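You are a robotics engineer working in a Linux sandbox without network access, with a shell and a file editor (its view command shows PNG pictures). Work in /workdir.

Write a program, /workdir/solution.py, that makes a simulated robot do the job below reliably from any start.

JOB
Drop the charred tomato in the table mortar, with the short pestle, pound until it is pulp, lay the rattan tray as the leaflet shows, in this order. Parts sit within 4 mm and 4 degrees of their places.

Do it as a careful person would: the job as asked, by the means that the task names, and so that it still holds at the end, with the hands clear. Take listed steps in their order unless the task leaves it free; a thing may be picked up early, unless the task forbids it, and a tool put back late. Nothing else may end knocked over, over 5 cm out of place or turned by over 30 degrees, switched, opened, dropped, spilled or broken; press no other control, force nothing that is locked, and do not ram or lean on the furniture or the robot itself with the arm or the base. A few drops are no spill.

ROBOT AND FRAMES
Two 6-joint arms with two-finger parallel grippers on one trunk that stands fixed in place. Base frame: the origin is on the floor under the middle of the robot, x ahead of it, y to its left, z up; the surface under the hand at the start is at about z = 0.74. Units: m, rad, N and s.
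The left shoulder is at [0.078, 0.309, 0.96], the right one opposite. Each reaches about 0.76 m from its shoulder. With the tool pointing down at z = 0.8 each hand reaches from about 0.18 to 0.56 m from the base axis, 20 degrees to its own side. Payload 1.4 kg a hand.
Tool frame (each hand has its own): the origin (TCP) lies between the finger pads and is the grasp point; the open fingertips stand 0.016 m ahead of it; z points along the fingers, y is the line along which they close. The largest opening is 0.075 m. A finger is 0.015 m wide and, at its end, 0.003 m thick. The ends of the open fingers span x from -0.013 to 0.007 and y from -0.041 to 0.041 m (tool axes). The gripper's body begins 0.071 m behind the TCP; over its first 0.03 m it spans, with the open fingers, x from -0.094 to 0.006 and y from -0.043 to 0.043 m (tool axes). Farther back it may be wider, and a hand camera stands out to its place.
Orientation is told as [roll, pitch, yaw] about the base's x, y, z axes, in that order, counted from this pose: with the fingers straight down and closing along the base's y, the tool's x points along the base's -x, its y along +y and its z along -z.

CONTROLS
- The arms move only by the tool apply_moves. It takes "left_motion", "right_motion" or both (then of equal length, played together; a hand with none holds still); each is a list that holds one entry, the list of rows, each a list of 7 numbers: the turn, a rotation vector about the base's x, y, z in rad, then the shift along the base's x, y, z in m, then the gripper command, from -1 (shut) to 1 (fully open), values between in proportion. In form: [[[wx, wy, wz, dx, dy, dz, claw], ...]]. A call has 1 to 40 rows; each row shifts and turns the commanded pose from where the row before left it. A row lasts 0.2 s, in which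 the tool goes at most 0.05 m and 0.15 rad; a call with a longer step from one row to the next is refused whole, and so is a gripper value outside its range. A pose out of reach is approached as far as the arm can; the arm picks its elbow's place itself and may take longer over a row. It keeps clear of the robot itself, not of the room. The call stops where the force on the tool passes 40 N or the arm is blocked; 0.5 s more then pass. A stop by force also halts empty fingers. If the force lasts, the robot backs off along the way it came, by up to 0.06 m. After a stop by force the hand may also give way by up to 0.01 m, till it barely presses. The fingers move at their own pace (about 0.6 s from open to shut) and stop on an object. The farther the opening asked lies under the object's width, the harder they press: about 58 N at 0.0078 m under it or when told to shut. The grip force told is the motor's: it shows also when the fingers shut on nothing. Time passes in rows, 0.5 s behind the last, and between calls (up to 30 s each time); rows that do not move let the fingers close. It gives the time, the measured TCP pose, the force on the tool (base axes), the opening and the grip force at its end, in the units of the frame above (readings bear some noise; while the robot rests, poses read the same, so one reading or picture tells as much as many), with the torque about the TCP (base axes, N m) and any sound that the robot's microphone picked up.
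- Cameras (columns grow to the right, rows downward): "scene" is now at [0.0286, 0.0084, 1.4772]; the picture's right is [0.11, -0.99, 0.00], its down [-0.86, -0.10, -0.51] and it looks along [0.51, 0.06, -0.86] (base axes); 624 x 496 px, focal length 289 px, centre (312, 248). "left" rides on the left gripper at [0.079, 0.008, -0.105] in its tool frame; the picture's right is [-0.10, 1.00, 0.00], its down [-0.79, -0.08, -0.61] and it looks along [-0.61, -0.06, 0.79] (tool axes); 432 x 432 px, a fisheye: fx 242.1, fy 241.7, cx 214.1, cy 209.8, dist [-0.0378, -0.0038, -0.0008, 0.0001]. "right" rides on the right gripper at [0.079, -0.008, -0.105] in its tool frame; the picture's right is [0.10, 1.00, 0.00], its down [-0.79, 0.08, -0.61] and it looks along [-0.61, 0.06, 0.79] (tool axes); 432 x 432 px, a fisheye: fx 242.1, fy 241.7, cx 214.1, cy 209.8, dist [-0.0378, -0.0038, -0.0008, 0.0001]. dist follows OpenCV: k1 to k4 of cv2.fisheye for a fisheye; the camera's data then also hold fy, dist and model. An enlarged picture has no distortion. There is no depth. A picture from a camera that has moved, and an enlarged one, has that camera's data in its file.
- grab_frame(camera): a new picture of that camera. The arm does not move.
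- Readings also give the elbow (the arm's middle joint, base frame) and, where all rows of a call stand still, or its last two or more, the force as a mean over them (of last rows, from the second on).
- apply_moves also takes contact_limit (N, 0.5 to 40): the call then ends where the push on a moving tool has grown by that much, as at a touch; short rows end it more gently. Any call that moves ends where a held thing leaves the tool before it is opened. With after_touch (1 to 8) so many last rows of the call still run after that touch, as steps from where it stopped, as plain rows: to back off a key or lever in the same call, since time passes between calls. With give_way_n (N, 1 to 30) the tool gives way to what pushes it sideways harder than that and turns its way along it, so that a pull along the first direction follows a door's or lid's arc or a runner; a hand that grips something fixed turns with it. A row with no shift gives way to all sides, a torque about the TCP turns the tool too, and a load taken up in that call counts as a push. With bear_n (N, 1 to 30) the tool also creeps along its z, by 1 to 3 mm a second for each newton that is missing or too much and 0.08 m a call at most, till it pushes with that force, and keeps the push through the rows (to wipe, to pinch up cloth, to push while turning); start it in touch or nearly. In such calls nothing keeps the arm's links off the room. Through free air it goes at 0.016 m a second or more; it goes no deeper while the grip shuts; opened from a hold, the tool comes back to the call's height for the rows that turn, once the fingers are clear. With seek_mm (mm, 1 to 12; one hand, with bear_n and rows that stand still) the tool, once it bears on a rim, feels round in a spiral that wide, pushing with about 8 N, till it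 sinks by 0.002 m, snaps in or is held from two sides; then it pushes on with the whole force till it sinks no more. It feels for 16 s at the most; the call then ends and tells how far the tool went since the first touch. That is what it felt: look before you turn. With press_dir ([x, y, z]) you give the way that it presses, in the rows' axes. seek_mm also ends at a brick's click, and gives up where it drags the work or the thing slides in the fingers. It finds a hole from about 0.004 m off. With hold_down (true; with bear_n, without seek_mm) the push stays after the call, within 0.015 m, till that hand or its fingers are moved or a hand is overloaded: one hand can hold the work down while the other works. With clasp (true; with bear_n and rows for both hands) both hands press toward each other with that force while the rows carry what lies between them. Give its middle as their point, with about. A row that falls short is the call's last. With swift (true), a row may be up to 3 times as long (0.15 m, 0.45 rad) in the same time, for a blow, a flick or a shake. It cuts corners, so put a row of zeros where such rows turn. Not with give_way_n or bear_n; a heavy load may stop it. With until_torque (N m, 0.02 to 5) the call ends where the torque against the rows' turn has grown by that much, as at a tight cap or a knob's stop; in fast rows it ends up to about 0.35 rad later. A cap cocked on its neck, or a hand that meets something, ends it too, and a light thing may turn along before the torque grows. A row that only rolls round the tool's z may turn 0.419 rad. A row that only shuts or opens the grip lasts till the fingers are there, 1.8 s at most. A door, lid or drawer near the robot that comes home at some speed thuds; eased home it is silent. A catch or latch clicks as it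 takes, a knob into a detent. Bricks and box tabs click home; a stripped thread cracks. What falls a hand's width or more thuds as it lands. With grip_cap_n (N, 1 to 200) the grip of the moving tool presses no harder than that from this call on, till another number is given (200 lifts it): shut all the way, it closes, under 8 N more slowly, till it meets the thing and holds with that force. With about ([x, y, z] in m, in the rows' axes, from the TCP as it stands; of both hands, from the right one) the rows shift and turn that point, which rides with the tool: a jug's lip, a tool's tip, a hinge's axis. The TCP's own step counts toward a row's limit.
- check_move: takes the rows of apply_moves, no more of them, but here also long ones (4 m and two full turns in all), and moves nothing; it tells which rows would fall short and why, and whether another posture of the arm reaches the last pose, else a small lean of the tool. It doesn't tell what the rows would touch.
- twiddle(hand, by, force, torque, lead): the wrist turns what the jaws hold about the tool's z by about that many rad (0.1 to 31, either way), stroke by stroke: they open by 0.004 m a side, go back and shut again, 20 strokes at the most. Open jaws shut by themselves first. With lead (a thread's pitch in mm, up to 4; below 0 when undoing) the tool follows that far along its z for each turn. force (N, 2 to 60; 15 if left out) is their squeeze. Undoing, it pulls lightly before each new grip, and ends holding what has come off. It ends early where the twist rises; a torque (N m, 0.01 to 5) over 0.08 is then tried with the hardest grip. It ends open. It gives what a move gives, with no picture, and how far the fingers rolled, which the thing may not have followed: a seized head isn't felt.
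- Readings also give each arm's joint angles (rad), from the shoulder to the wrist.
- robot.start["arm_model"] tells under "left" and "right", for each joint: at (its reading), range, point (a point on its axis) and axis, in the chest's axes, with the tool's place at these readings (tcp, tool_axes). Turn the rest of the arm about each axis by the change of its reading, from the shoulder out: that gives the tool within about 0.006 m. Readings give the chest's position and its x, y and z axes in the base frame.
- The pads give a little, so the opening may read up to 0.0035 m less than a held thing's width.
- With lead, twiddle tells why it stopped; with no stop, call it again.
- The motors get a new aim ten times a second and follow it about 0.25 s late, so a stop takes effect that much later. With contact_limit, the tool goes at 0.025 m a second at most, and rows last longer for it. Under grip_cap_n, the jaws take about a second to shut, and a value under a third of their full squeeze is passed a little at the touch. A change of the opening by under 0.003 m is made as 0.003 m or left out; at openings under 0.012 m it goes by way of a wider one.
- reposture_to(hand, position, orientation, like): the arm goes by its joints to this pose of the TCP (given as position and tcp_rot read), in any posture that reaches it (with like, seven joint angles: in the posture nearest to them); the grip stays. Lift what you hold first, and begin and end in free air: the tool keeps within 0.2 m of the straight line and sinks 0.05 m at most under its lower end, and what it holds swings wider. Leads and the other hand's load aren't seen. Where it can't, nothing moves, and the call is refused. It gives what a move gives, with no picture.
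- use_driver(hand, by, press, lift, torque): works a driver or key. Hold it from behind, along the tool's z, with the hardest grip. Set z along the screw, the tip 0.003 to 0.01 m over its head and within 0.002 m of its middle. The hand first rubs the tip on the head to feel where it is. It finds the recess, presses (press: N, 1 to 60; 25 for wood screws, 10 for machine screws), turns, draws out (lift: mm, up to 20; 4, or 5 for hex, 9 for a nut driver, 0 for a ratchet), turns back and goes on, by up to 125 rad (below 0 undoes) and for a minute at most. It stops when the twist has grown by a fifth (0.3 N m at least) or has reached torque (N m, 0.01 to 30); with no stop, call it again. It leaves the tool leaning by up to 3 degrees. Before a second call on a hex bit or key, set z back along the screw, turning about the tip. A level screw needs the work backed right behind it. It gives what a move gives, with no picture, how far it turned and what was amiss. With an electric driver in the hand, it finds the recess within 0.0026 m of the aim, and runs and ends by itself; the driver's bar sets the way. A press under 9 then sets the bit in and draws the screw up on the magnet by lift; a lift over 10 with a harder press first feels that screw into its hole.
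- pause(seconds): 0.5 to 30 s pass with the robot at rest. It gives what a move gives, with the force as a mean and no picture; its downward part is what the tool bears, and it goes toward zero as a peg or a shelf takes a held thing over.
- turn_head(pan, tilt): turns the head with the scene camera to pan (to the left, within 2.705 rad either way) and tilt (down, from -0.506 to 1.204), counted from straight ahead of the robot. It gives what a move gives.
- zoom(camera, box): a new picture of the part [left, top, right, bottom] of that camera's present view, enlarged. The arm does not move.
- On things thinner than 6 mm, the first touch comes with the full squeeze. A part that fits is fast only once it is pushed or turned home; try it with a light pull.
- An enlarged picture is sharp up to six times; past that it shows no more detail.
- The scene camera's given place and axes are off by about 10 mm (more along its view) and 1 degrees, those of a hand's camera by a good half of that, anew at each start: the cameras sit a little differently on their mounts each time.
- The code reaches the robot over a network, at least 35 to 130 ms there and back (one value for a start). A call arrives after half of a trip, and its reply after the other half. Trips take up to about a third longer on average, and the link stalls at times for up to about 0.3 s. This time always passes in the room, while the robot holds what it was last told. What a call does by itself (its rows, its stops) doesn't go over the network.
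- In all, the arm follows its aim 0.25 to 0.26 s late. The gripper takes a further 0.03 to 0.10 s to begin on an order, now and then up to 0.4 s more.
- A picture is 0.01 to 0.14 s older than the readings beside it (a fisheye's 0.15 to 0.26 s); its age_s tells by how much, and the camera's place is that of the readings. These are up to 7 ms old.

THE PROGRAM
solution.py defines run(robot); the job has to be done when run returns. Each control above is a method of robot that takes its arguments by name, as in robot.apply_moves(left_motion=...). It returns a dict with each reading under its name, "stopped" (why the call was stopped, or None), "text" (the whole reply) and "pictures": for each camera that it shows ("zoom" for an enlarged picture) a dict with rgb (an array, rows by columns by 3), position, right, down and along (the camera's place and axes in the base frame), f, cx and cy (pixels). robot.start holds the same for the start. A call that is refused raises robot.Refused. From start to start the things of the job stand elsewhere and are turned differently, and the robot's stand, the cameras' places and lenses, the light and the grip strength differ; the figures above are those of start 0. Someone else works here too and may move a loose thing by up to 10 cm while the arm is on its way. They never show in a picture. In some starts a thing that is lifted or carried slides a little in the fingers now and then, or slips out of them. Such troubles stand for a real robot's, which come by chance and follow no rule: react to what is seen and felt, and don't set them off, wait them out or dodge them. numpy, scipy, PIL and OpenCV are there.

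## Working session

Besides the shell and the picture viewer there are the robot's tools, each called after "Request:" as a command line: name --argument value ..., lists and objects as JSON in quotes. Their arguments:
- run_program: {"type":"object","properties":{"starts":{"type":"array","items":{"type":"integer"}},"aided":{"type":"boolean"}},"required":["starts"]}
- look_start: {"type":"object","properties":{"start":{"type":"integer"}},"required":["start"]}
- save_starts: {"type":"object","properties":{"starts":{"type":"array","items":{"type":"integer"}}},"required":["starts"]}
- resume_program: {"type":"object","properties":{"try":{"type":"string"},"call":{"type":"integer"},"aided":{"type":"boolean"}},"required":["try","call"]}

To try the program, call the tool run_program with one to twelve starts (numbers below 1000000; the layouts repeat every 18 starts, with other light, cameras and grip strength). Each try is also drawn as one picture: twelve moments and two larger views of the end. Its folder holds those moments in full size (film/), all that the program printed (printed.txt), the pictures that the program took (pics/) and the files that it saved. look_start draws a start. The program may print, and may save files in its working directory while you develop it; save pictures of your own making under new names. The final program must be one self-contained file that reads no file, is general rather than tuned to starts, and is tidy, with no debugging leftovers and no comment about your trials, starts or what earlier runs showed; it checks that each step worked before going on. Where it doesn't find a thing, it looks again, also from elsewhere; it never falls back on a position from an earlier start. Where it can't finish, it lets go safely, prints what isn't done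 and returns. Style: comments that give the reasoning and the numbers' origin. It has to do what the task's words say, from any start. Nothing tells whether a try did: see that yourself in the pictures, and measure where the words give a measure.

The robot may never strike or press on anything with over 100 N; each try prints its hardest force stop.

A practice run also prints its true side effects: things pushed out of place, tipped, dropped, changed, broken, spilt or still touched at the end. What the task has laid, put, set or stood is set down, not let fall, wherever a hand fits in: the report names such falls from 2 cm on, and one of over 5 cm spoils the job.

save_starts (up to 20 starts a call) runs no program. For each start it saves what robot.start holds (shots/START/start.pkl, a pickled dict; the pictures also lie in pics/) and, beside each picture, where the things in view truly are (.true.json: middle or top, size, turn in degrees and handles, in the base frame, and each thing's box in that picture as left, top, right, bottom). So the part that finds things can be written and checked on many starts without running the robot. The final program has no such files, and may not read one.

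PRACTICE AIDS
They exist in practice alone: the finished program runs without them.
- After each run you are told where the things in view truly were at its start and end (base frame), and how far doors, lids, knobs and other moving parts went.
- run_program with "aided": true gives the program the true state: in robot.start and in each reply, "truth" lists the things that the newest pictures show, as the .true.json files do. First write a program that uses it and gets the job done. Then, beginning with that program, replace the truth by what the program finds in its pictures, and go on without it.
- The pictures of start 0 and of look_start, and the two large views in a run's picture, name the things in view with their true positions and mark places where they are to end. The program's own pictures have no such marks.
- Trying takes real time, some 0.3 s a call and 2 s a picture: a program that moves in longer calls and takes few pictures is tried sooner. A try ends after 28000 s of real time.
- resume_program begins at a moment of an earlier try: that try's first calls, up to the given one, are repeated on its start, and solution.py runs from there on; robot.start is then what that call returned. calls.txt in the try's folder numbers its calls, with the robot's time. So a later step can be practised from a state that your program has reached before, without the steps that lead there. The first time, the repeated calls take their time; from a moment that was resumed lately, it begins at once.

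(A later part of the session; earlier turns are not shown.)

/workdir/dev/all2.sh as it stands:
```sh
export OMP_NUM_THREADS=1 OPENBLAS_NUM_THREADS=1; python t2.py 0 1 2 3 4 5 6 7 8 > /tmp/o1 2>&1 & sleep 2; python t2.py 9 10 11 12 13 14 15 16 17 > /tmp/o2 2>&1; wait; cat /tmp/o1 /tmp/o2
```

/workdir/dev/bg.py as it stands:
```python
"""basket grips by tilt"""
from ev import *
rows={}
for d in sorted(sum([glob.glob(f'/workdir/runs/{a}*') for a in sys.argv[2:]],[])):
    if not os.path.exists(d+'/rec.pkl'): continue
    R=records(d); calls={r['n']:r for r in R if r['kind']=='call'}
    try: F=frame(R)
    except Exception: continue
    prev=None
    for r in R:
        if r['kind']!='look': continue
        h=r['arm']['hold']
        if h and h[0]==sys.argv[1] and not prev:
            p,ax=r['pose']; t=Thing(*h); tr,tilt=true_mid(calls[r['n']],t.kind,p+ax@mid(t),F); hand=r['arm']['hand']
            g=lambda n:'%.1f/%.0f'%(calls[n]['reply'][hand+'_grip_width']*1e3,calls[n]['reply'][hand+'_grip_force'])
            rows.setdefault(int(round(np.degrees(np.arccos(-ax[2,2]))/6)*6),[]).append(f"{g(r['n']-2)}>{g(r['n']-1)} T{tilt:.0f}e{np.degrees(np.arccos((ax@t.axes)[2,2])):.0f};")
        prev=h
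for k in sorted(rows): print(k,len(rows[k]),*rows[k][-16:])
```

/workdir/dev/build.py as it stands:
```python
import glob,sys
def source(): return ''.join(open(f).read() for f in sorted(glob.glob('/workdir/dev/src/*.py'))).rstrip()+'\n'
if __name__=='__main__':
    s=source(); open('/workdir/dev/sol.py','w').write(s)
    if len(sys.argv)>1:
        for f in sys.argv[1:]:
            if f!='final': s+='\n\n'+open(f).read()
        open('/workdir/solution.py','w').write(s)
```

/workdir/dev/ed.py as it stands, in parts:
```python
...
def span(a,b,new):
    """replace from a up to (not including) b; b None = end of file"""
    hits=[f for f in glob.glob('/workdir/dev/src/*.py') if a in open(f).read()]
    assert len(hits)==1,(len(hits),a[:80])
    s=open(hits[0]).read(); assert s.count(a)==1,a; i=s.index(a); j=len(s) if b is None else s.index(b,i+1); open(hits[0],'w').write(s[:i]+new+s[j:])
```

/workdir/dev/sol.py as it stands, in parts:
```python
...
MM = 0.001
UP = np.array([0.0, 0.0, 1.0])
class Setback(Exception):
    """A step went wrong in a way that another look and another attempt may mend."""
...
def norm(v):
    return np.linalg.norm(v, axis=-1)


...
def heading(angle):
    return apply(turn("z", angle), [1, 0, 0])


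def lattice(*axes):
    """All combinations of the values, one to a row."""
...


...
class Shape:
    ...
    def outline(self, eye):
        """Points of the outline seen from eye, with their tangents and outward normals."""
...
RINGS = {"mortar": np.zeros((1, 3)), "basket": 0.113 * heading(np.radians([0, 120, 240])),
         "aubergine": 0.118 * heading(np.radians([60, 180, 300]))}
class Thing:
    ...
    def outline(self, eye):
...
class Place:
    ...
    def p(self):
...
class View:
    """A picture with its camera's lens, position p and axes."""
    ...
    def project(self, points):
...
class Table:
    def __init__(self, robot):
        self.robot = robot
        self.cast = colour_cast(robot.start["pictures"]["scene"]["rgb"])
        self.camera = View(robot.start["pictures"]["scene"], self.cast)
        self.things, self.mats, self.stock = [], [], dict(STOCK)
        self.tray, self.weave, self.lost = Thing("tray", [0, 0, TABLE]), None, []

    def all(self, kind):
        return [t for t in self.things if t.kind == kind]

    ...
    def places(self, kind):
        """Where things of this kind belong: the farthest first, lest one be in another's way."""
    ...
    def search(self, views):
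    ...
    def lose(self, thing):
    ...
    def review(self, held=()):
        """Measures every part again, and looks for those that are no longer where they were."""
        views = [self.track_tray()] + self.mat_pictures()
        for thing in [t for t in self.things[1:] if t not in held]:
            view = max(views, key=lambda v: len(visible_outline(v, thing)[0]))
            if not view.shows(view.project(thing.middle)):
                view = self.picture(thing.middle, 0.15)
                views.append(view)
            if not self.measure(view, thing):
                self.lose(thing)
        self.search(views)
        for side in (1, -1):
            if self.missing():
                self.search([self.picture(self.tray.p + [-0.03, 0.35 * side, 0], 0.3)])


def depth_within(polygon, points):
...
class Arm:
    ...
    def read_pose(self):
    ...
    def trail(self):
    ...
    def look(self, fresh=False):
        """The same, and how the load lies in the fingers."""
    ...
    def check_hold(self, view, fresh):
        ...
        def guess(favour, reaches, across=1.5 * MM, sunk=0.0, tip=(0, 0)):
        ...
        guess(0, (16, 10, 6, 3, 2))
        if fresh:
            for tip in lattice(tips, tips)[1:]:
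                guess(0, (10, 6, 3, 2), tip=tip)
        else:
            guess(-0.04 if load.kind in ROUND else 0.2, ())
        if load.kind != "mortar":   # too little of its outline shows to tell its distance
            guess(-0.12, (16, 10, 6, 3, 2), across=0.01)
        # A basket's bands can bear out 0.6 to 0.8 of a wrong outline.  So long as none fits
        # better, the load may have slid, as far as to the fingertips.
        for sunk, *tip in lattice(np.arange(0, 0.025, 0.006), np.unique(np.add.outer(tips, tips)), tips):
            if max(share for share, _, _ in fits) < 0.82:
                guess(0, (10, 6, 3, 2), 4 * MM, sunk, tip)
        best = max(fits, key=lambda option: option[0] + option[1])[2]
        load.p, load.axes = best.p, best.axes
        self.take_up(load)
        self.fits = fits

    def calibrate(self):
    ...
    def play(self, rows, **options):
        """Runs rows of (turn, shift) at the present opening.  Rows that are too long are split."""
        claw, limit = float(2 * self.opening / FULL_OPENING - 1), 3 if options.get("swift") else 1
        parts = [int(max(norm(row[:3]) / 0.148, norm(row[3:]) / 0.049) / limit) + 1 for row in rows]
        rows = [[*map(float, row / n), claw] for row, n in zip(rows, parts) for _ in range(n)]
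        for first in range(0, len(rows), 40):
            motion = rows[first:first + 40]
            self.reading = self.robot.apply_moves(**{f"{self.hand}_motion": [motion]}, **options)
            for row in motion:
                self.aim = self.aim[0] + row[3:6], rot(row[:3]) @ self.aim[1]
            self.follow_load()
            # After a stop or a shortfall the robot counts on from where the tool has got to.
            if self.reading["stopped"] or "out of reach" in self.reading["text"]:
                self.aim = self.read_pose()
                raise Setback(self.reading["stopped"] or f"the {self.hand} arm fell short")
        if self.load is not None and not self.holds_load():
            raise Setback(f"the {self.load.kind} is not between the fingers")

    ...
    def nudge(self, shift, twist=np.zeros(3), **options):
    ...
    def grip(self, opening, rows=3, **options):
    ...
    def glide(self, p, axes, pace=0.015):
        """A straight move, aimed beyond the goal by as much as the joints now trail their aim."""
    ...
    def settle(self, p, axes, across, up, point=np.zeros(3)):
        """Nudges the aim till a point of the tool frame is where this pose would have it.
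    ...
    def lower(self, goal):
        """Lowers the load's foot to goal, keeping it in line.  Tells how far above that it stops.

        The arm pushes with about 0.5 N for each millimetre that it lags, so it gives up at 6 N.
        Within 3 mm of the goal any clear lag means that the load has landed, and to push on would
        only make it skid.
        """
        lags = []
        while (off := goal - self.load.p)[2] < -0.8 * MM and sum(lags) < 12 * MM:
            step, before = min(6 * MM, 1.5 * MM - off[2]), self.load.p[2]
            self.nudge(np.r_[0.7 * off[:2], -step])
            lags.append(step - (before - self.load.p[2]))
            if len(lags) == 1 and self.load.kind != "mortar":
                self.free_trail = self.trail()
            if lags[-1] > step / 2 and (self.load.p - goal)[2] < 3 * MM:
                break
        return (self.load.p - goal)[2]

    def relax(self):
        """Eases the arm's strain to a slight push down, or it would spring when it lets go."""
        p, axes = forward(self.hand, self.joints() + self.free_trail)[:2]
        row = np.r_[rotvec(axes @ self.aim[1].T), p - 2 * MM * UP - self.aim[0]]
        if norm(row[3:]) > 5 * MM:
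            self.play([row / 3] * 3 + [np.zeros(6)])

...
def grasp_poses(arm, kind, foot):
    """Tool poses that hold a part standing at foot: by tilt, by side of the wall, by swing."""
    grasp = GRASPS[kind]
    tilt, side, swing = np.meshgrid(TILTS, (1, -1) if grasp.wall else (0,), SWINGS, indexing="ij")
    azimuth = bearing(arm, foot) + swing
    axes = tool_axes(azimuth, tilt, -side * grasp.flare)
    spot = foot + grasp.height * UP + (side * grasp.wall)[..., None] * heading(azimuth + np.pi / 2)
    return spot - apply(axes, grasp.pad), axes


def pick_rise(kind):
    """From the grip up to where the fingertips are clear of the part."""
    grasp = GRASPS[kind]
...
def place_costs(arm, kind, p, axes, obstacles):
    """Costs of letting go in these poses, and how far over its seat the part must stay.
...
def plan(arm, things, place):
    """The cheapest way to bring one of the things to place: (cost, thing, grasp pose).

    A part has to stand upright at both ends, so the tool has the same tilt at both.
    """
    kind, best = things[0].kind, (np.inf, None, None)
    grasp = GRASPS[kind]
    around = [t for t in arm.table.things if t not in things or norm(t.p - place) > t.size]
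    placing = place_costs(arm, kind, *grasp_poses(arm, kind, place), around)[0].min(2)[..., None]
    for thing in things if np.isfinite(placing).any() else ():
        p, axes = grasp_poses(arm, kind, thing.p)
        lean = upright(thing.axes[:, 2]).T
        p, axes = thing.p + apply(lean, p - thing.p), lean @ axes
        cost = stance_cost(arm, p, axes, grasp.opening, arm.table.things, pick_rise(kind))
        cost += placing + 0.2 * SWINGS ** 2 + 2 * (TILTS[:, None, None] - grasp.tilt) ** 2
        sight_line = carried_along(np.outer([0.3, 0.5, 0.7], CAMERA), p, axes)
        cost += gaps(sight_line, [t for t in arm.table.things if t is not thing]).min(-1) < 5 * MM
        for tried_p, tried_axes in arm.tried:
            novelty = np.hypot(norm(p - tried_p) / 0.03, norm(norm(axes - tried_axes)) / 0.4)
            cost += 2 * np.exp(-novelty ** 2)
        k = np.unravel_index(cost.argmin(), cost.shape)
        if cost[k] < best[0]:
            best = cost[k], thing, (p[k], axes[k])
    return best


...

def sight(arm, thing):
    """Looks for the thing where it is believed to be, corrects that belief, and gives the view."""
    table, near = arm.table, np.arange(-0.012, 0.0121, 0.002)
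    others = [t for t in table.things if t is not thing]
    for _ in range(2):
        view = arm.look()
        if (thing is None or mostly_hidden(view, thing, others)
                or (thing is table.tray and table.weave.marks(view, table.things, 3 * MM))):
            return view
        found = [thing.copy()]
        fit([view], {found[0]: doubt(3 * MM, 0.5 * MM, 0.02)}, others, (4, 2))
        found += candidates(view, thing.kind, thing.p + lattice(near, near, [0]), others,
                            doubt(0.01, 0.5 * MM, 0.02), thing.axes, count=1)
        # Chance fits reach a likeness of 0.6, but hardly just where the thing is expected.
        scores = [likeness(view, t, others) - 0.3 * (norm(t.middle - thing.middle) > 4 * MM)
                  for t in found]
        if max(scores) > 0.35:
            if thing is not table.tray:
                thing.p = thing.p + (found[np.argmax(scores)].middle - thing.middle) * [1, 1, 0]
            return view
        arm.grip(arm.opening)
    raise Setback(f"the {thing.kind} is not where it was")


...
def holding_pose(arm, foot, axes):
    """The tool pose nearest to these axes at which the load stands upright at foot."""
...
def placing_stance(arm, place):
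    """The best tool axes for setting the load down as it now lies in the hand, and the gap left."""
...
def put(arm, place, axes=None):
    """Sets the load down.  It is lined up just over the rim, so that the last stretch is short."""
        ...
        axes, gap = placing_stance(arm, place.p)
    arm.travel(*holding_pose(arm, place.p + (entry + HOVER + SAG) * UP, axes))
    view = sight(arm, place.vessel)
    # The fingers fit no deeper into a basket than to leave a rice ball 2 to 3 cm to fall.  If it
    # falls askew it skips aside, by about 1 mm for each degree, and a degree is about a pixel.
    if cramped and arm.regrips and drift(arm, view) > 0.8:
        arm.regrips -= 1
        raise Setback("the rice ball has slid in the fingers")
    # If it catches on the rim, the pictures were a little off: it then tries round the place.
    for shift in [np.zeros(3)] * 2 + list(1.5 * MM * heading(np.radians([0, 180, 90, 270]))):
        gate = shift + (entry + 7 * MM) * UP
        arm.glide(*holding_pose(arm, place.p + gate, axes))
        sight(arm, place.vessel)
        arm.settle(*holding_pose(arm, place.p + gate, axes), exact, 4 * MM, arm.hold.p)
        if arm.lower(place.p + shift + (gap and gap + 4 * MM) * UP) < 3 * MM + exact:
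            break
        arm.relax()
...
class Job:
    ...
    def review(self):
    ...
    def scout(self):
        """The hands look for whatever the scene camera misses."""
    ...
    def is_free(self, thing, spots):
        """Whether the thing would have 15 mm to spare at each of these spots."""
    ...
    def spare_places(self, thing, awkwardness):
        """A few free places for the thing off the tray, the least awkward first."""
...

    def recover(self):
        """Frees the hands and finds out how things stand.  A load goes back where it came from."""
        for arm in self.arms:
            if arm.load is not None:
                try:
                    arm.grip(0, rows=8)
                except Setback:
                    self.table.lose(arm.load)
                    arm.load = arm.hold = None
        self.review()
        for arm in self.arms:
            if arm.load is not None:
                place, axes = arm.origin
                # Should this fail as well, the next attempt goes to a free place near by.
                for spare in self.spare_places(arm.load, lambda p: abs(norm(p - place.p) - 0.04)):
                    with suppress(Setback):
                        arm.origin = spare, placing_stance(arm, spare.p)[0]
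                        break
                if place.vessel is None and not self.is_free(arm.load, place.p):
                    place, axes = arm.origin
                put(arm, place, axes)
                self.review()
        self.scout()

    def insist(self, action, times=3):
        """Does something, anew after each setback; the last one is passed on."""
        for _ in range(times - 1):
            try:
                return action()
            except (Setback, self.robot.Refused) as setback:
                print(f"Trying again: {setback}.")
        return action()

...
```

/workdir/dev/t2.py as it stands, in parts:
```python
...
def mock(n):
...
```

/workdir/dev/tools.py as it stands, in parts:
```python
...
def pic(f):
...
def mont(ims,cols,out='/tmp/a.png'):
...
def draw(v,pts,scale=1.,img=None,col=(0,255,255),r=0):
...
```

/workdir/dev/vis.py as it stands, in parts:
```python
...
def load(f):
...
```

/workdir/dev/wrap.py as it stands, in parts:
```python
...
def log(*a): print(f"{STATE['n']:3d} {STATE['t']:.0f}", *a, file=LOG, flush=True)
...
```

```bash
cd /workdir/dev; OMP_NUM_THREADS=1 timeout 550 python bg.py basket 014 015 016 019 2>&1 | cut -c1-260 | tail -50; awk '$1>=260' /workdir/runs/019_start101/log.txt | head -70 | cut -c1-150
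```

```text
24 65 4.2/24>4.2/24 T5e4; 4.2/27>4.2/27 T4e4; 4.4/28>4.4/28 T4e3; 4.0/29>4.0/28 T3e4; 4.6/27>4.6/27 T3e3; 4.6/26>4.6/26 T3e3; 4.7/24>4.7/24 T3e3; 4.7/24>4.7/24 T4e3; 4.0/23>4.0/24 T4e4; 4.6/25>4.6/26 T3e4; 3.8/25>3.8/26 T5e4; 4.7/25>4.7/25 T4e4; 4.3/25>4.3/25 
30 11 4.6/25>4.6/24 T4e3; 4.7/26>4.7/26 T3e2; 4.8/25>4.8/25 T3e3; 4.2/28>4.2/27 T5e4; 4.8/24>4.8/24 T3e3; 4.9/27>4.9/27 T4e3; 4.7/25>4.7/25 T4e3; 4.3/26>4.3/27 T3e2; 4.6/24>4.6/25 T3e3; 4.6/27>4.6/27 T3e3; 4.7/26>4.7/26 T3e3;
36 7 5.1/25>5.1/25 T3e2; 5.0/24>5.1/25 T3e2; 5.3/26>5.3/26 T1e1; 5.3/24>5.3/25 T2e1; 5.0/22>4.8/22 T1e1; 5.5/26>5.5/26 T1e1; 5.1/25>5.1/24 T2e2;
42 12 6.6/42>6.6/42 T1e1; 5.6/27>5.6/27 T1e1; 6.4/48>6.4/48 T2e2; 6.7/34>6.5/32 T3e3; 6.0/26>6.0/26 T2e1; 5.9/27>5.9/27 T1e0; 5.7/23>5.7/24 T1e1; 5.6/27>5.6/28 T1e1; 6.2/23>6.2/24 T1e1; 6.2/40>6.2/40 T1e0; 6.2/23>6.2/24 T1e1; 6.4/30>6.4/28 T1e0;
48 3 6.1/41>6.1/41 T0e1; 6.9/45>4.6/24 T9e5; 6.2/46>5.9/24 T3e1;
263 394 review
263 394 DONE basket [ 0.3  0.9 -0. ]
263 394 PICK left basket [507.9 215.6 745. ] tilt 45
265 400   look [ 0.8 -0.6  0.3] [-0.3  0.  -0.1]
265 400   sight basket [-0.3 -0.2  0. ]
265 400   settle 0 [-0.6  2.4  6. ] [-0.6  2.4  6. ] ang 0.5
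267 402   look [ 0.3  0.  -0.4] [-0.2  0.   0. ]
268 404   settle 1 [ 3.5 -2.4  2.1] [ 0.3 -1.  -0.7] ang 0.3
268 404   gripped w 23.0 f 0.0
271 408   gripped w 6.2 f 39.7
271 408   look [-0.6 -1.4 -0.2] [-0.   0.1 -0.1] held [-1.2 -2.4 -1.5] [-1.7 -1.6 -1.8] lean 0.5
271 408  PUT [ 468.  -183.6  808.5]
271 408   route room 15 at 51/56
273 416   gripped w 1.7 f 24.0
273 416   look [ 1.3  0.9 -0.7] [ 0.1 -0.1  0. ] held [ 0.3  5.9 13.3] [ 4.2  0.6 11.9] lean 5.2
275 418   gripped w 1.7 f 24.4
275 418   look [-1.6 -0.9 -0.2] [ 0.  -0.1 -0.2] held [-2.5  2.5 -1.4] [-2.3 -1.3  1.6] lean 4.4
277 421   settle 2 [ 5.4 -3.1  2.9] [ 0.  -0.8  1.5] ang 0.3
280 424   lower 3 [ 0.8 -2.6 11.8] F [0.3 0.  5.1]
283 427   gripped w 1.7 f 24.0
283 427   look [0.7 0.2 0.6] [0.1 0.  0. ] held [-0.  0.  0.] [0. 0. 0.] lean 0.7
284 429   settle 1 [ 1.  -2.   0.6] [ 0.9 -0.4 -0. ] ang 0.3
287 432   lower 3 [ 1.9 -2.2 12.5] F [ 1.9 -1.6  4.5]
290 435   gripped w 1.7 f 23.7
290 435   look [-0.6 -1.   0.2] [ 0.  -0.1 -0. ] held [-0.  0.  0.] [0. 0. 0.] lean 0.7
293 438   settle 3 [ 0.1 -2.1 -0.2] [ 0.2 -0.2 -0. ] ang 0.1
296 441   lower 3 [ 1.2 -2.  12.2] F [ 0.3 -1.1  5.4]
299 444   gripped w 1.7 f 23.7
299 444   look [0.3 0.1 0.3] [-0. -0.  0.] held [0. 0. 0.] [0. 0. 0.] lean 0.7
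302 448   settle 3 [ 3.4 -1.8 -0.3] [-0.1  0.9 -0.3] ang 0.1
305 451   lower 3 [ 2.  -3.2 11.9] F [1.2 0.2 7.7]
308 454   gripped w 1.7 f 23.0
308 454   look [0.  0.2 0.3] [-0.1 -0.   0.1] held [0. 0. 0.] [0. 0. 0.] lean 1.0
311 457   settle 3 [ 0.9 -3.5 -0.3] [ 0.6 -0.  -0.1] ang 0.4
314 460   lower 3 [ 1.3 -1.6 12.2] F [ 0.5 -0.5  7.8]
317 464   gripped w 1.7 f 23.3
317 464   look [ 0.4 -0.1  0.4] [-0.1  0.  -0. ] held [-0. -0.  0.] [0. 0. 0.] lean 0.2
319 466   settle 2 [-0.   1.5 -0.4] [-1.1  0.5 -0.5] ang 0.5
322 469   lower 3 [ 0.4 -1.3 11.5] F [0.3 1.2 9.4]
323 471 SETBACK the basket does not go into its place
325 483 SETBACK the basket is not between the fingers
326 486 SETBACK the basket is not between the fingers
332 488 review
334 494   look [-0.5  1.2  1. ] [-0.1 -0.1  0.1]
337 500   look [-0.3 -0.5  0. ] [ 0.  -0.1 -0.1]
340 508   look [ 0.2 -1.   0.4] [ 0.1 -0.1 -0.1]
341 514 PICK left basket [619.3 201.6 745. ] tilt 45
342 518   !! None ['heard: thud']
343 518   look [ 0.5  0.2 -0.3] [ 0.1 -0.   0. ]
343 518   sight basket [ 0.2 -0.4  0. ]
344 520   settle 1 [-1.4  4.3  6. ] [0.2 1.1 0.8] ang 0.3
346 521   look [ 0.6 -0.3 -0.6] [-0.1 -0.2  0. ]
350 526   settle 4 [ 3.9 -2.2  3.3] [ 1.2 -0.4  0.6] ang 0.2
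350 526   gripped w 23.5 f 0.1
353 530   gripped w 6.2 f 23.5
353 530   look [-0.7 -0.5 -0.1] [-0.1 -0.1 -0.1] held [-1.8 -0.3  0.7] [-0.5 -1.4  1.4] lean 1.4
353 530  PUT [ 468.  -183.6  808.5]
353 530 SETBACK the basket cannot be set down as it is held
360 538 review
360 538  PUT [619.4 201.2 745. ]
362 545   gripped w 6.2 f 23.2
362 545   look [0.3 0.3 0.1] [-0.1 -0.1  0.1] held [-0.  0. -0.] [0. 0. 0.] lean 0.4
364 547   gripped w 6.2 f 23.1
364 547   look [-0.3 -0.6 -0.2] [ 0.1 -0.1  0.1] held [0. 0. 0.] [0. 0. 0.] lean 0.1
364 547   settle 0 [0.2 0.5 0.1] [0.2 0.5 0.1] ang 0.1
367 551   lower 3 [1.7 0.8 1. ] F [1.8 0.3 0.6]
367 551   release off [1.7 0.8 1. ] lean 0.4 F [1.8 0.3 0.6]
375 558 review
377 564   look [-0.5  0.7  1.2] [ 0.  -0.2  0.1]
380 571   look [-0.5 -0.5 -0.4] [ 0.  -0.1 -0.1]
```

```bash
cd /workdir/dev; cat > /tmp/e.py <<'EOF'
import sys; sys.path.insert(0,"/workdir/dev"); from ed import *
span("        # A basket's bands can bear out","        best = max(fits",'''        # A basket's bands can bear out 0.6 to 0.75 of a wrong outline.  So long as none fits
        # better, it may have slid, as far as to the fingertips.
        for sunk, *tip in lattice(np.arange(0, 0.025, 0.006), np.linspace(-0.2, 0.2, 5), tips):
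            if load.kind == "basket" and max(share for share, _, _ in fits) < 0.8:
                guess(0, (10, 6, 3, 2), 4 * MM, sunk, tip)
''')
sub("        self.fits = fits\n","")
sub('''heading(azimuth + np.pi / 2)
    return spot''','''heading(azimuth + np.pi / 2)
    # Leaning far, the tapered finger spans a long and lopsided chord of a basket's wall, and
    # wedges it round.  So it then grips higher and farther out, by 3 and 4 mm at 48 degrees.
    if kind == "basket":
        spot += np.maximum(0, tilt - 0.5)[..., None] * (0.009 * UP + 0.012 * heading(azimuth))
    return spot''')
EOF
python /tmp/e.py; python build.py; cat t2.py; cat tools.py | head -40
```

```text
from tools import *
class Fake:
    def __init__(s,n): s.start=pickle.load(open(f'../shots/{n}/start.pkl','rb'))
def tilt(R): return round(np.degrees(np.arccos(-R[2,2])))
def mock(n):
    J=Job(Fake(n)); T=J.table; tr=json.load(open(f'../shots/{n}/pics/000_scene.true.json'))['things']; T.things=true_things(n); T.tray=T.all('tray')[0]
    yaw={t['name']:np.radians(t['yaw']+90) for t in tr}; T.tray.axes=turn('z',yaw['rattan tray'])
    box=np.array([[1,1],[-1,1],[-1,-1],[1,-1]])
    cl=np.mean([t.p for t in T.all('basket')+T.all('lid')],0); cr=T.all('tomato')[0].p+turn('z',yaw['table mortar'])@[-.05,0,0]
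    T.mats=[cl[:2]+(box*[.175,.125])@turn('z',yaw['rice basket'])[:2,:2].T,cr[:2]+(box*[.175,.135])@turn('z',yaw['table mortar'])[:2,:2].T]
    return J
if __name__=='__main__':
  for n in map(int,sys.argv[1:]):
    J=mock(n); T=J.table; out=[]; RM=[]; t0=time.time()
    for kind in ('tomato','mortar','aubergine','basket','rice ball','lid'):
        todo=T.all(kind); out.append('|')
        for place in T.places(kind):
            try:
                for arm,thing,PL in J.moves(todo,place):
                    pl=PL.p; c,_,pose=plan(arm,[thing],pl); up=(pose[0]+pick_rise(kind)*way_out(pose[1])+SAG/2*UP,pose[1]); arm.opening=GRASPS[kind].opening; arm.reading=dict(arm.reading); arm.reading[arm.hand+'_grip_width']=GRASPS[kind].width
                    r1=arm.route(arm.rest_pose(),up); arm.pose=lambda:pose; arm.take_up(thing); arm.opening=0
                    ax,gap=placing_stance(arm,pl); h=holding_pose(arm,pl+(GRASPS[kind].entry+HOVER+SAG)*UP,ax); r2=arm.route(up,h); RM.append((min(r2[1][5:-4],default=1),len(paced(arm.hand,r2[0],np.clip(0.7*r2[1][1:],.012,.04))),kind[:3])); arm.load=None; thing.p=pl
                    out.append(f"{arm.hand[0].upper()}{tilt(ax)}:{c:.0f}"+(f"g{gap*1000:.0f}" if gap else '')+(f'>({pl[2]:.3f})' if PL is not place else ''))
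                todo.remove(thing)
            except Setback as e:
                out.append('FAIL '+str(e)[-14:]); t=todo.pop(); t.p=place.p
                for a in J.arms: a.load=None
    print(n,T.tray.p[:2],*out,round(time.time()-t0),"%.0f"%(min(RM)[0]*1e3),min(RM)[2],max(r[1] for r in RM),flush=True)
import sys,os,json,glob,pickle,time
sys.path.insert(0,'/workdir/dev')
import build; open('/workdir/dev/sol.py','w').write(build.source())
import sol
from sol import *
from PIL import Image
np.set_printoptions(precision=2,suppress=True,linewidth=200)
KIND={'charred tomato':'tomato','table mortar':'mortar','short pestle':'pestle','rattan tray':'tray','rice basket':'basket','sticky rice ball':'rice ball','basket lid':'lid','round aubergine':'aubergine'}
def pic(f):
    d=json.load(open(f.replace('.png','.json'))); d['rgb']=np.array(Image.open(f).convert('RGB')); return d
def true_things(T):
    if isinstance(T,int): T=json.load(open(f'/workdir/shots/{T%18}/pics/000_scene.true.json'))['things']
    L=[Thing(KIND[t['name']],[*t['centre'][:2],t['foot_top_z'][0]]) for t in T if t['name'] in KIND]
    return L+[Thing('cup',t.p) for t in L if t.kind=='pestle']
def mont(ims,cols,out='/tmp/a.png'):
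    h=max(i.shape[0] for i in ims); w=max(i.shape[1] for i in ims); W=np.zeros((h*((len(ims)+cols-1)//cols),w*min(cols,len(ims)),3),np.uint8)
    for k,i in enumerate(ims): W[h*(k//cols):h*(k//cols)+i.shape[0],w*(k%cols):w*(k%cols)+i.shape[1]]=i if i.ndim==3 else i[...,None]
    Image.fromarray(W).save(out)
def draw(v,pts,scale=1.,img=None,col=(0,255,255),r=0):
    if img is None: img=cv2.resize(v.rgb.astype(np.uint8),None,fx=scale,fy=scale,interpolation=cv2.INTER_CUBIC)
    for u in np.round((np.asarray(pts)+0.5)*scale-0.5).astype(int):
        if abs(u).max()<9999: cv2.circle(img,tuple(int(x) for x in u),r,col,-1)
    return img
def rdir(r): return r if os.path.isdir(str(r)) else sorted(glob.glob(f'/workdir/runs/*{r}'))[-1]
def records(d):
    f=open(rdir(d)+'/rec.pkl','rb'); out=[]
    while True:
        try: out.append(pickle.load(f))
        except Exception: return out
_P={}
def npic(d,n):
    d=rdir(d)
    if d not in _P: _P[d]=dict(zip([r['n'] for r in records(d) if r['kind']=='call' and r['name'] in('zoom','grab_frame')][::-1],sorted((f for f in glob.glob(d+'/pics/*.png') if '/000_' not in f),key=lambda f:-int(os.path.basename(f).split('_')[0]))))
    return pic(_P[d][n])
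class Replay:
    Refused=KeyError
    def __init__(s,d,n,reading=None):
        s.d=rdir(d); s.n=n; root=open(s.d+'/parent.txt').read() if os.path.exists(s.d+'/parent.txt') else s.d; s.start=dict(reading or {},pictures={c:pic(f'{root}/pics/000_{c}.png') for c in ('scene','left','right')})
    def grab_frame(s,camera): s.n+=1; return {'pictures':{camera:npic(s.d,s.n-1)}}
    def zoom(s,camera,box): s.n+=1; return {'pictures':{'zoom':npic(s.d,s.n-1)}}
```

```bash
cd /workdir/dev; cat > t23.py <<'EOF'
from t2 import *
for n in range(18):
    J=mock(n); T=J.table
    T.things=[t for t in T.things if t.kind!='tomato']
    for kind in ('mortar','aubergine'):
        for t,pl in zip(T.all(kind),T.places(kind)): t.p=pl.p
    for t,pl in zip(T.all('basket'),T.places('basket')):
        rows=[]
        for a in J.arms:
            c=place_costs(a,'basket',*grasp_poses(a,'basket',pl.p),T.things)[0].min(2).min(1)
            rows.append(c)
        if rows[0][:11].min()>1.0:
            print(n,(pl.p[:2]*1e3).round(),*[h+':'+''.join('.' if not np.isfinite(x) else str(min(9,int(x*4))) for x in c) for h,c in zip('LR',rows)])
        t.p=pl.p
EOF
OMP_NUM_THREADS=1 python t23.py; bash all2.sh
```

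```text
0 [650.  35.] L:................100003 R:..................2004
1 [596.  40.] L:...........20000000003 R:..............20000002
2 [629.  50.] L:.............600000002 R:.................30001
6 [635.  90.] L:............9100000004 R:....................13
7 [590.   0.] L:............1000000003 R:............1000000003
9 [604.  45.] L:...........90000000003 R:...............1000003
10 [627.  55.] L:.............100000003 R:.................20004
11 [ 640. -100.] L:.....................3 R:............9100000004
11 [ 470. -198.] L:...............0000000 R:0000000000000000000000
12 [647.  47.] L:...............2000003 R:...................004
14 [643.  76.] L:..............40000001 R:....................03
16 [590.   0.] L:............1000000003 R:............1000000003
0 [0.54 0.04] | R18:6g12 | R31:0 | R27:0>(0.745) L27:0 R30:0 R27:0 | L51:1 L27:0 L27:0 | R15:0>(0.745) L54:14g30 R39:12g30 R18:10g22 | L54:1 L15:0 L30:0 45 19 bas 31
1 [0.48 0.04] | R18:6g12 | R29:0 | R21:0>(0.740) L21:0 R21:0 R21:0 | L36:0 L27:0 L27:0 | R48:12g30 R33:11g24 R15:10g22 | L39:0 L15:0 L24:0 37 13 bas 33
2 [0.52 0.04] | R18:6g12 | R31:0 | R30:0 R21:0>(0.740) L21:0 R21:0 | L42:0 L27:0 L27:0 | R12:0>(0.740) L45:12g30 R15:10g22 R36:12g24 | L45:0 L30:0 L15:0 48 20 bas 30
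3 [0.41 0.09] | R18:6g12 | R29:0 | R21:0>(0.745) L21:0 R21:0 R21:0 | L27:0 L27:0 L27:0 | R39:12g30 R33:11g24 R15:10g22 | L24:0 L15:0 L21:0 40 21 bas 29
4 [0.47 0.05] | R18:6g12 | R29:0 | R18:0>(0.745) L21:0 R21:0 R21:0 | L33:0 L27:0 L27:0 | R48:12g30 R33:11g24 R15:10g22 | L36:0 L15:0 L21:0 37 16 bas 31
5 [0.48 0.05] | R18:6g12 | R29:0 | R21:0>(0.808) L21:0 R21:0 R21:0 | L33:0 L27:0 L27:0 | R48:12g30 R33:11g24 R15:10g22 | L39:0 L15:0 L24:0 40 11 bas 28
6 [0.52 0.09] | R18:6g12 | L31:0 | R27:0>(0.740) L21:0 R33:0 R27:0 | L42:0 L27:0 L27:0 | R15:0>(0.740) L42:12g28 R48:12g30 R18:10g22 | L45:0 L15:0 L33:0 48 18 bas 30
7 [0.48 0.  ] | R18:6g12 | R27:0 | R21:0>(0.740) L21:0 R21:0 R21:0 | L39:0 L27:0 L24:0 | R42:12g28 R24:11g22 R15:10g22 | L42:0 L15:0 L27:0 40 12 bas 35
8 [0.44 0.05] | R18:6g12 | R29:0 | R21:0>(0.745) L21:0 R21:0 R21:0 | L27:0 L27:0 L24:0 | R39:12g30 R30:11g24 R15:10g22 | L33:0 L15:0 L18:0 39 16 bas 30
9 [0.49 0.04] | R18:6g12 | R29:0 | R24:0 R18:0>(0.740) L21:0 R21:0 | L39:0 L27:0 L27:0 | R48:13g30 R15:10g22 R33:11g24 | L42:0 L24:0 L24:0 36 21 bas 29
10 [0.51 0.05] | R18:6g12 | R31:0 | R30:0 R27:0>(0.745) L24:0 R30:0 | L42:0 L27:0 L30:0 | R15:0>(0.745) L48:13g30 R15:10g22 R36:12g24 | L45:0 L27:0 L33:0 45 21 bas 28
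11 [ 0.53 -0.1 ] | R18:6g12 | R27:0 | R42:1 R27:0 R30:0 | R42:0 L27:0 L48:1 | R42:12g28 R21:10g22 R18:10g22 | L15:0>(0.740) R45:0 L24:0 L51:1 30 15 bas 31
12 [0.53 0.05] | R18:6g12 | R31:0 | R27:0>(0.745) L24:0 R33:0 R27:0 | L48:1 L27:0 L27:0 | R15:0>(0.745) L48:13g30 R42:12g28 R18:10g22 | L48:1 L15:0 L30:0 46 20 bas 30
13 [0.5 0.1] | R18:6g12 | R31:0 | R30:0 R27:0>(0.740) L21:0 R30:0 | L33:0 L27:0 L27:0 | R21:0>(0.745) L33:12g24 R18:10g22 R42:12g28 | L39:0 L21:0 L30:0 47 15 bas 26
14 [0.53 0.09] | R18:6g12 | L34:0 | R27:0>(0.740) L24:0 R33:0 R27:0 | L45:0 L27:0 L27:0 | R15:0>(0.740) L48:13g30 R48:12g30 R18:10g22 | L48:1 L15:0 L33:0 48 13 bas 31
15 [0.48 0.1 ] | R18:6g12 | L29:0 | R21:0>(0.745) L21:0 R27:0 R21:0 | L30:0 L27:0 L27:0 | L48:12g30 R42:12g28 R15:10g22 | L33:0 L15:0 L24:0 35 16 bas 31
16 [0.48 0.  ] | R18:6g12 | R27:0 | R21:0>(0.740) L18:0 R21:0 R21:0 | L39:0 L27:0 L27:0 | R42:12g28 R24:11g22 R15:10g22 | L42:0 L15:0 L27:0 40 16 bas 40
17 [0.43 0.05] | R18:6g12 | R27:0 | R21:0>(0.808) L21:0 R21:0 R21:0 | L27:0 L27:0 L24:0 | R36:12g24 R27:11g24 R15:10g22 | L30:0 L15:0 L18:0 42 20 bas 29
```

```bash
cd /workdir/dev; python - <<'EOF'
from tools import *
ims=[]
for n in (0,3,7,11,13,17):
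    v=View(pic(f'/workdir/shots/{n}/pics/000_scene.png'),np.zeros(3))
    P=np.array([[x,y,0.74] for x in (0.2,0.25,0.3,0.35) for y in (-0.56,-0.46,0,0.46,0.56)])
    ims.append(draw(v,v.project(P),0.8,r=2))
mont(ims,3)
EOF
```

```text
(no output)
```

View /tmp/a.png

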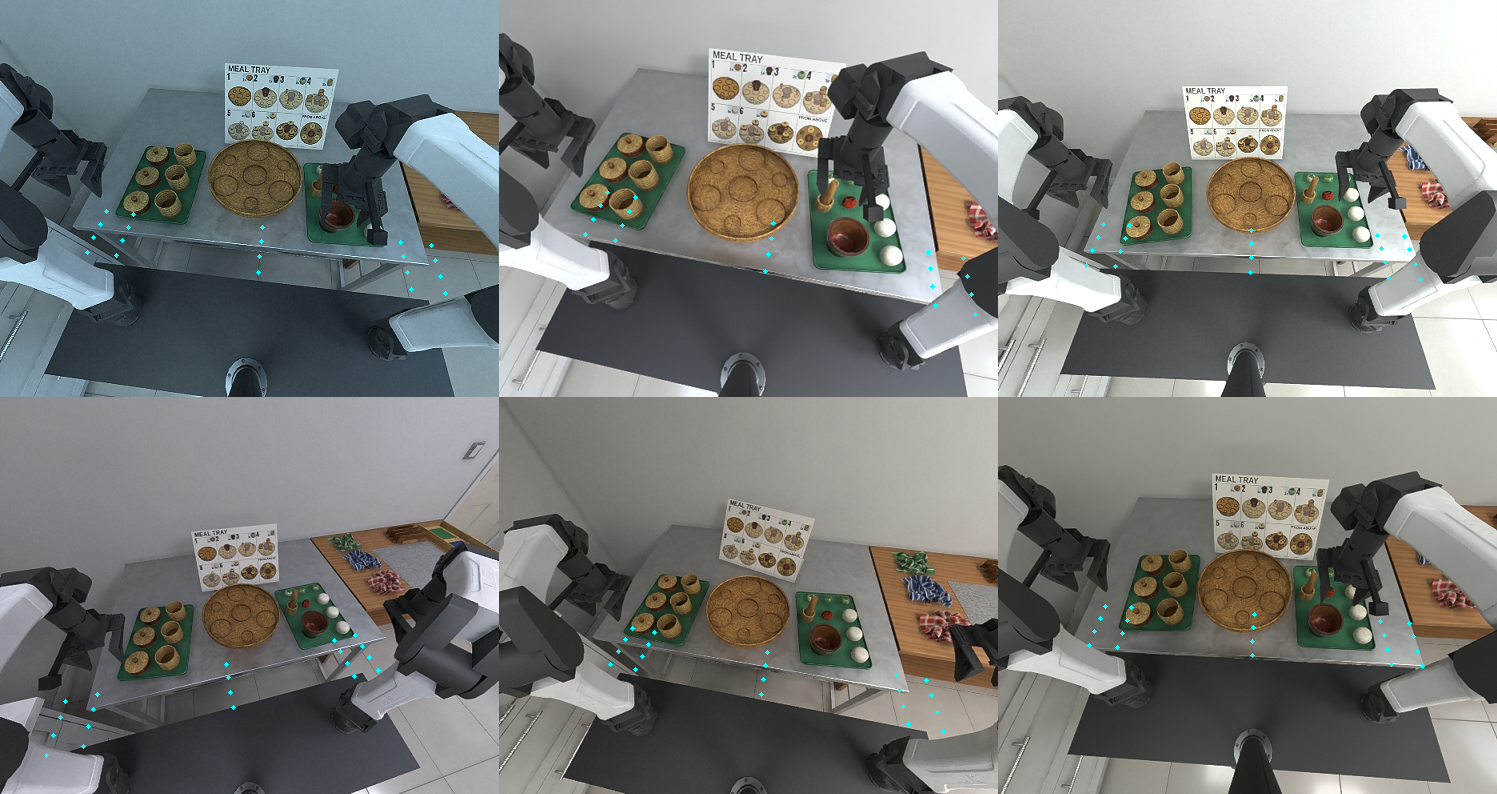

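```bash
cd /workdir/dev; python - <<'EOF'
import glob,re
tot={}
for f in sorted(glob.glob('/workdir/runs/01[3-9]*/log.txt')):
    kind=None;L=[]
    for l in list(open(f))+['0 0 PUT']:
        w=l.split()
        if len(w)<3: continue
        if w[2] in('PUT','PICK'):
            if len(L)>1: print(f[14:-8],kind,n,*L)
            if L: tot[kind]=tot.get(kind,0)+1
            L=[];n=w[0]
        if w[2]=='PICK': kind=w[4]
        if w[2]=='lower': L.append(re.search(r'\[.*?\]',l)[0].replace('  ',' '))
print(tot)
EOF
grep -h SETBACK /workdir/runs/01[4-9]*/log.txt | cut -d' ' -f3- | sed 's/^[0-9]* //' | sort | uniq -c | sort -rn | cut -c1-160
```

```text
014_start28 basket 289 [-0.1 -1.3 7.2] [-0.1 -1.  6.3] [-1.1 -0.9 6.7] [0.4 0.3 0.2]
019_start101 basket 271 [ 0.8 -2.6 11.8] [ 1.9 -2.2 12.5] [ 1.2 -2. 12.2] [ 2. -3.2 11.9] [ 1.3 -1.6 12.2] [ 0.4 -1.3 11.5]
019_start102 basket 277 [11.7 1.1 10.2] [9.8 1.8 9.9] [11.4 1.  7.6] [11.8 1.4 7.4] [5. 0. 2.8]
{'tomato': 42, 'pestle': 32, 'mortar': 33, 'aubergine': 129, 'basket': 98, 'rice': 71, 'lid': 63}
     10 SETBACK a basket is not to be seen
      5 SETBACK the aubergine is not where it was
      2 SETBACK the rice ball is not where it was
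      2 SETBACK the rice ball is not between the fingers
      2 SETBACK the basket is not between the fingers
      2 SETBACK the basket cannot be set down as it is held
      1 SETBACK too many attempts at one step
      1 SETBACK the rice ball has slid in the fingers
      1 SETBACK the basket is not where it was
      1 SETBACK the basket does not go into its place
      1 SETBACK stopped in row 8 (right hand): the held thing left the tool; the commanded pose is now the measured one
      1 SETBACK stopped in row 5 (right hand): the held thing left the tool; the commanded pose is now the measured one
```

```bash
cd /workdir/dev; cat > /tmp/e.py <<'EOF'
import sys; sys.path.insert(0,"/workdir/dev"); from ed import *
sub('''around)[0].min(2)[..., None]
''','''around)[0].min(2)[..., None]
    # The grip may tip the part by a few degrees, so the next tilts should do as well.
    placing[1:-1] += np.isinf(placing[:-2] + placing[2:])
''')
span('''        The arm pushes with about 0.5 N''','''    def relax''','''        The arm pushes with about 0.5 N for each millimetre that it lags, so it gives up at 6 N.
        A load that clearly lags has touched.  It is then steered no more, lest it drag the tray
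        along, and within 3 mm of the goal it has landed.
        """
        lags, touched = [], False
        while (off := goal - self.load.p)[2] < -0.8 * MM and sum(lags) < 12 * MM:
            step, before = min(6 * MM, 1.5 * MM - off[2]), self.load.p[2]
            self.nudge(np.r_[(0 if touched else 0.7) * off[:2], -step])
            lags.append(step - (before - self.load.p[2]))
            touched = lags[-1] > step / 2
            if len(lags) == 1 and self.load.kind != "mortar":
                self.free_trail = self.trail()
            if touched and (self.load.p - goal)[2] < 3 * MM:
                break
        return (self.load.p - goal)[2]

''')
sub("def sight(arm, thing):","def sight(arm, thing, fresh=False):")
sub('''        view = arm.look()
        if (thing is None''','''        view = arm.look(fresh)
        if (thing is None''')
sub('''    raise Setback(f"the {thing.kind} is not where it was")''','''    table.trusted = False
    raise Setback(f"the {thing.kind} is not where it was")''')
span('''    # If it catches on the rim, the pictures''','''    if gap:
''','''    # If it catches on a rim, the pictures were a little off: it is looked at anew, and then tried
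    # round the place.  On a low ring it stands safely, so there it is left to the scene camera.
    shifts = [np.zeros(3)] * 2 + list(1.5 * MM * heading(np.radians([0, 180, 90, 270])))
    for attempt, shift in enumerate(shifts):
        gate = shift + (entry + 7 * MM) * UP
        arm.glide(*holding_pose(arm, place.p + gate, axes))
        sight(arm, place.vessel, fresh=attempt > 0)
        arm.settle(*holding_pose(arm, place.p + gate, axes), exact, 4 * MM, arm.hold.p)
        allowed = gate[2] if attempt and thing.kind in RINGS else 3 * MM + exact
        if arm.lower(place.p + shift + (gap and gap + 4 * MM) * UP) < allowed:
            break
        arm.relax()
    else:
        raise Setback(f"the {thing.kind} does not go into its place")
''')
sub('''                self.aim = self.read_pose()
                raise''','''                self.aim, self.table.trusted = self.read_pose(), False
                raise''')
sub('''None, []

    def all(''','''None, []
        self.trusted = False    # whether nothing has been amiss since the last review

    def all(''')
sub('''[-0.03, 0.35 * side, 0], 0.3)])
''','''[-0.03, 0.35 * side, 0], 0.3)])
        self.trusted = True
''')
span('''    def recover(self):''','''    def insist(''','''    def put_back(self, arm):
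        """Takes the load to where it came from.  The next attempt goes to a free place near by."""
        if not self.table.trusted:
            self.review()
        place, axes = arm.origin
        for spare in self.spare_places(arm.load, lambda spot: abs(norm(spot - place.p) - 0.04)):
            with suppress(Setback):
                arm.origin = spare, placing_stance(arm, spare.p)[0]
                break
        if place.vessel is None and not self.is_free(arm.load, place.p):
            place, axes = arm.origin
        put(arm, place, axes)

    def recover(self):
        """Frees the hands and finds out how things stand."""
        for arm in self.arms:
            if arm.load is not None:
                try:
                    arm.grip(0, rows=8)
                except Setback:
                    self.table.lose(arm.load)
                    arm.load = arm.hold = None
                else:
                    self.put_back(arm)
        self.review()
        self.scout()

''')
EOF
python /tmp/e.py; python build.py wrap.py; python tidy.py; OMP_NUM_THREADS=1 python smoke.py 2 | tail -3; OMP_NUM_THREADS=1 python smoke.py 17 0.07 6 | tail -12; python chk.py 015 016 019
```

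```text
Counter()
smoke end 253 calls 507 s; real 55
Trying again: trouble.
Trying again: a rice ball is not to be seen.
Trying again: a rice ball is not to be seen.
Trying again: trouble.
Trying again: a rice ball is not to be seen.
Trying again: a rice ball is not to be seen.
Trying again: trouble.
Trying again: trouble.
Giving up: trouble.
Not done: a rice ball in each basket.
Not done: a lid on each basket.
smoke end 578 calls 1250 s; real 112
015_start25 mor(1,3) aub(0,1)(-2,-0)(0,0) bas(3,-2)(-0,0)(1,-0) ric lid
015_start27 mor(2,0) aub(-0,-0)(1,-1)(2,1) bas(-1,0)(-1,-1)(1,-1) ric lid
015_start28 mor(0,1) aub(-1,-1)(1,0)(1,-1) bas(2,-1)(2,-2)(0,-0) ric lid
015_start34 mor(-2,1) aub(1,1)(0,1)(-1,1) bas(1,-2)(-0,-1)(-0,-0) ric lid
015_start35 mor(-1,0) aub(-1,1)(-1,1)(0,0) bas(-1,1)(-0,0)(1,-0) ric lid
015_start36 mor(-2,0) aub(0,-0)(1,-0)(-0,1) bas(1,-2)(-2,-1)(-2,1) ric lid
015_start37 mor(1,1) aub(0,-0)(0,1)(1,0) bas(0,-1)(0,-1)(-1,-1) ric lid
015_start38 mor(0,1) aub(-1,1)(-1,-1)(-2,-0) bas(2,0)(-0,-2)(-1,1) ric lid
015_start39 mor(-2,2) aub(1,-1)(-0,2)(-2,-2) bas(-1,-1)(0,-1)(-1,1) ric lid
015_start40 mor(1,0) aub(1,-0)(1,-0)(0,0) bas(2,-2)(0,-1)(-0,-0) ric lid
016_start25 mor(3,-1) aub(-1,1)(0,1)(-1,0) bas(-2,-1)(0,-1)(1,1) ric(0,0)(0,0)(0,1) lid(-1,0)(0,-1)(-1,0)
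016_start27 mor(1,0) aub(-1,1)(1,-1)(0,1) bas(1,0)(-1,-1)(1,-1) ric(-1,2)(-2,-1)(0,1) lid(0,1)(0,-1)(0,0)
016_start28 mor(2,1) aub(2,1)(1,0)(0,-1) bas(1,-1)(2,0)(0,1) ric(0,2)(-1,-2)(0,0) lid(-2,1)(-1,0)(0,-1)
016_start34 mor(-1,3) aub(1,-0)(-1,-1)(2,1) bas(-1,0)(-0,-1)(1,-0) ric(-1,0)(-1,0)(1,1) lid(-1,1)(0,-1)(-1,0)
016_start41 mor(-1,1) aub(0,1)(-1,-0)(0,1) bas(1,0)(-0,-1)(1,-0) ric(0,-1)(0,1)(0,0) lid(-1,-1)(0,-1)(0,-1)
016_start42 mor(3,-2) aub(-1,-0)(-1,2)(-0,-1) bas(0,-1)(-0,0)(-1,-0) ric(0,1)(-1,-2)(0,1) lid(-1,0)(1,-2)(-1,1)
016_start43 mor(-1,-2) aub(-1,1)(0,-1)(1,0) bas(0,0)(-0,-1)(1,-0) ric(0,1)(0,0)(1,0) lid(-1,0)(0,-1)(0,-1)
016_start44 mor(-1,-1) aub(2,-1)(-1,4)(-1,-1) bas(1,-3)(2,2)(-1,2) ric(-1,0)(1,1)(0,2) lid(0,-1)(0,-1)(-1,-1)
019_start101 mor(-1,0) aub(2,-0)(0,-0)(-1,0) bas(0,1)(-0,-0) ric lid
019_start102 mor(0,2) aub(0,1)(-2,-2)(0,0) bas(2,-1)(-0,-1)(-0,1) ric(1,1)(-1,0)(1,0) lid(-1,1)(-1,-1)(-1,0)
019_start106 mor(-3,0) aub(-1,1)(-1,-0)(1,0) bas(-2,0)(-0,0)(-0,-0) ric(-1,1)(-1,1)(1,0) lid(-2,0)(0,-1)(0,-1)
019_start107 mor(-2,3) aub(0,-0)(-1,-1)(0,0) bas(0,0)(0,-1)(-0,-2) ric(-1,-1)(0,1)(0,0) lid(0,0)(0,-1)(0,-1)
```

```bash
cd /workdir/dev; bash all2.sh | cut -c1-200
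```

```text
0 [0.54 0.04] | R18:6g12 | R31:0 | R27:0>(0.745) L27:0 R33:0 R27:0 | L51:1 L27:0 L27:0 | R15:0>(0.745) L54:14g30 R42:12g28 R18:10g22 | L54:1 L15:0 L33:0 48 19 bas 31
1 [0.48 0.04] | R18:6g12 | R29:0 | R21:0>(0.740) L21:0 R21:0 R21:0 | L36:0 L27:0 L27:0 | R48:12g30 R33:11g24 R15:10g22 | L42:0 L15:0 L24:0 38 13 bas 33
2 [0.52 0.04] | R18:6g12 | R31:0 | R30:0 R21:0>(0.740) L21:0 R21:0 | L42:0 L27:0 L27:0 | R12:0>(0.740) L45:12g30 R15:10g22 R39:12g30 | L48:0 L30:0 L15:0 49 20 bas 30
3 [0.41 0.09] | R18:6g12 | R29:0 | R21:0>(0.745) L21:0 R21:0 R21:0 | L27:0 L27:0 L27:0 | R42:12g28 R36:12g24 R15:10g22 | L24:0 L15:0 L21:0 41 21 bas 29
4 [0.47 0.05] | R18:6g12 | R29:0 | R18:0>(0.745) L21:0 R21:0 R21:0 | L33:0 L27:0 L27:0 | R48:12g30 R36:12g24 R15:10g22 | L39:0 L15:0 L21:0 38 16 bas 31
5 [0.48 0.05] | R18:6g12 | R29:0 | R21:0>(0.808) L21:0 R21:0 R21:0 | L33:0 L27:0 L27:0 | R48:12g30 R36:12g24 R15:10g22 | L39:0 L15:0 L24:0 39 11 bas 28
6 [0.52 0.09] | R18:6g12 | L31:0 | R27:0>(0.740) L21:0 R33:0 R27:0 | L42:0 L27:0 L27:0 | R15:0>(0.740) L42:12g28 R48:12g30 R18:10g22 | L45:0 L15:0 L33:0 50 18 bas 30
7 [0.48 0.  ] | R18:6g12 | R27:0 | R21:0>(0.740) L21:0 R21:0 R21:0 | L39:0 L27:0 L24:0 | R42:12g28 R27:11g24 R15:10g22 | L45:0 L15:0 L30:0 42 12 bas 35
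8 [0.44 0.05] | R18:6g12 | R29:0 | R21:0>(0.745) L21:0 R21:0 R21:0 | L27:0 L27:0 L24:0 | R42:12g28 R30:11g24 R15:10g22 | L33:0 L15:0 L18:0 39 16 bas 30
9 [0.49 0.04] | R18:6g12 | R29:0 | R24:0 R18:0>(0.740) L21:0 R21:0 | L39:0 L27:0 L27:0 | R51:13g30 R15:10g22 R36:12g24 | L42:0 L24:0 L24:0 38 21 bas 30
10 [0.51 0.05] | R18:6g12 | R31:0 | R30:0 R27:0>(0.745) L24:0 R30:0 | L42:0 L27:0 L30:0 | R15:0>(0.745) L48:13g30 R15:10g22 R39:12g30 | L45:0 L27:0 L33:0 46 21 bas 28
11 [ 0.53 -0.1 ] | R18:6g12 | R27:0 | R42:1 R27:0 R30:0 | R42:0 L27:0 L48:1 | R42:12g28 R21:10g22 R18:10g22 | L15:0>(0.740) R45:0 L24:0 L51:1 31 15 bas 31
12 [0.53 0.05] | R18:6g12 | R31:0 | R27:0>(0.745) L24:0 R33:0 R27:0 | L48:1 L27:0 L27:0 | R15:0>(0.745) L48:13g30 R42:12g28 R18:10g22 | L54:1 L15:0 L30:0 48 20 bas 30
13 [0.5 0.1] | R18:6g12 | R31:0 | R33:0 R30:0>(0.745) L21:0 R30:0 | L33:0 L27:0 L27:0 | R21:0>(0.745) L36:12g24 R18:10g22 R45:12g30 | L39:0 L21:0 L30:0 47 15 bas 26
14 [0.53 0.09] | R18:6g12 | L34:0 | R27:0>(0.740) L24:0 R33:0 R27:0 | L45:0 L27:0 L27:0 | R15:0>(0.740) L48:13g30 R51:13g30 R18:10g22 | L48:1 L15:0 L33:0 48 13 bas 31
15 [0.48 0.1 ] | R18:6g12 | L29:0 | R21:0>(0.745) L21:0 R27:0 R21:0 | L30:0 L27:0 L27:0 | L48:12g30 R42:12g28 R15:10g22 | L36:0 L15:0 L24:0 39 16 bas 31
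16 [0.48 0.  ] | R18:6g12 | R27:0 | R21:0>(0.740) L18:0 R21:0 R21:0 | L39:0 L27:0 L27:0 | R42:12g28 R27:11g24 R15:10g22 | L45:0 L15:0 L30:0 43 16 bas 40
17 [0.43 0.05] | R18:6g12 | R27:0 | R21:0>(0.808) L21:0 R21:0 R21:0 | L27:0 L27:0 L24:0 | R39:12g30 R30:11g24 R15:10g22 | L30:0 L15:0 L18:0 42 20 bas 28
```

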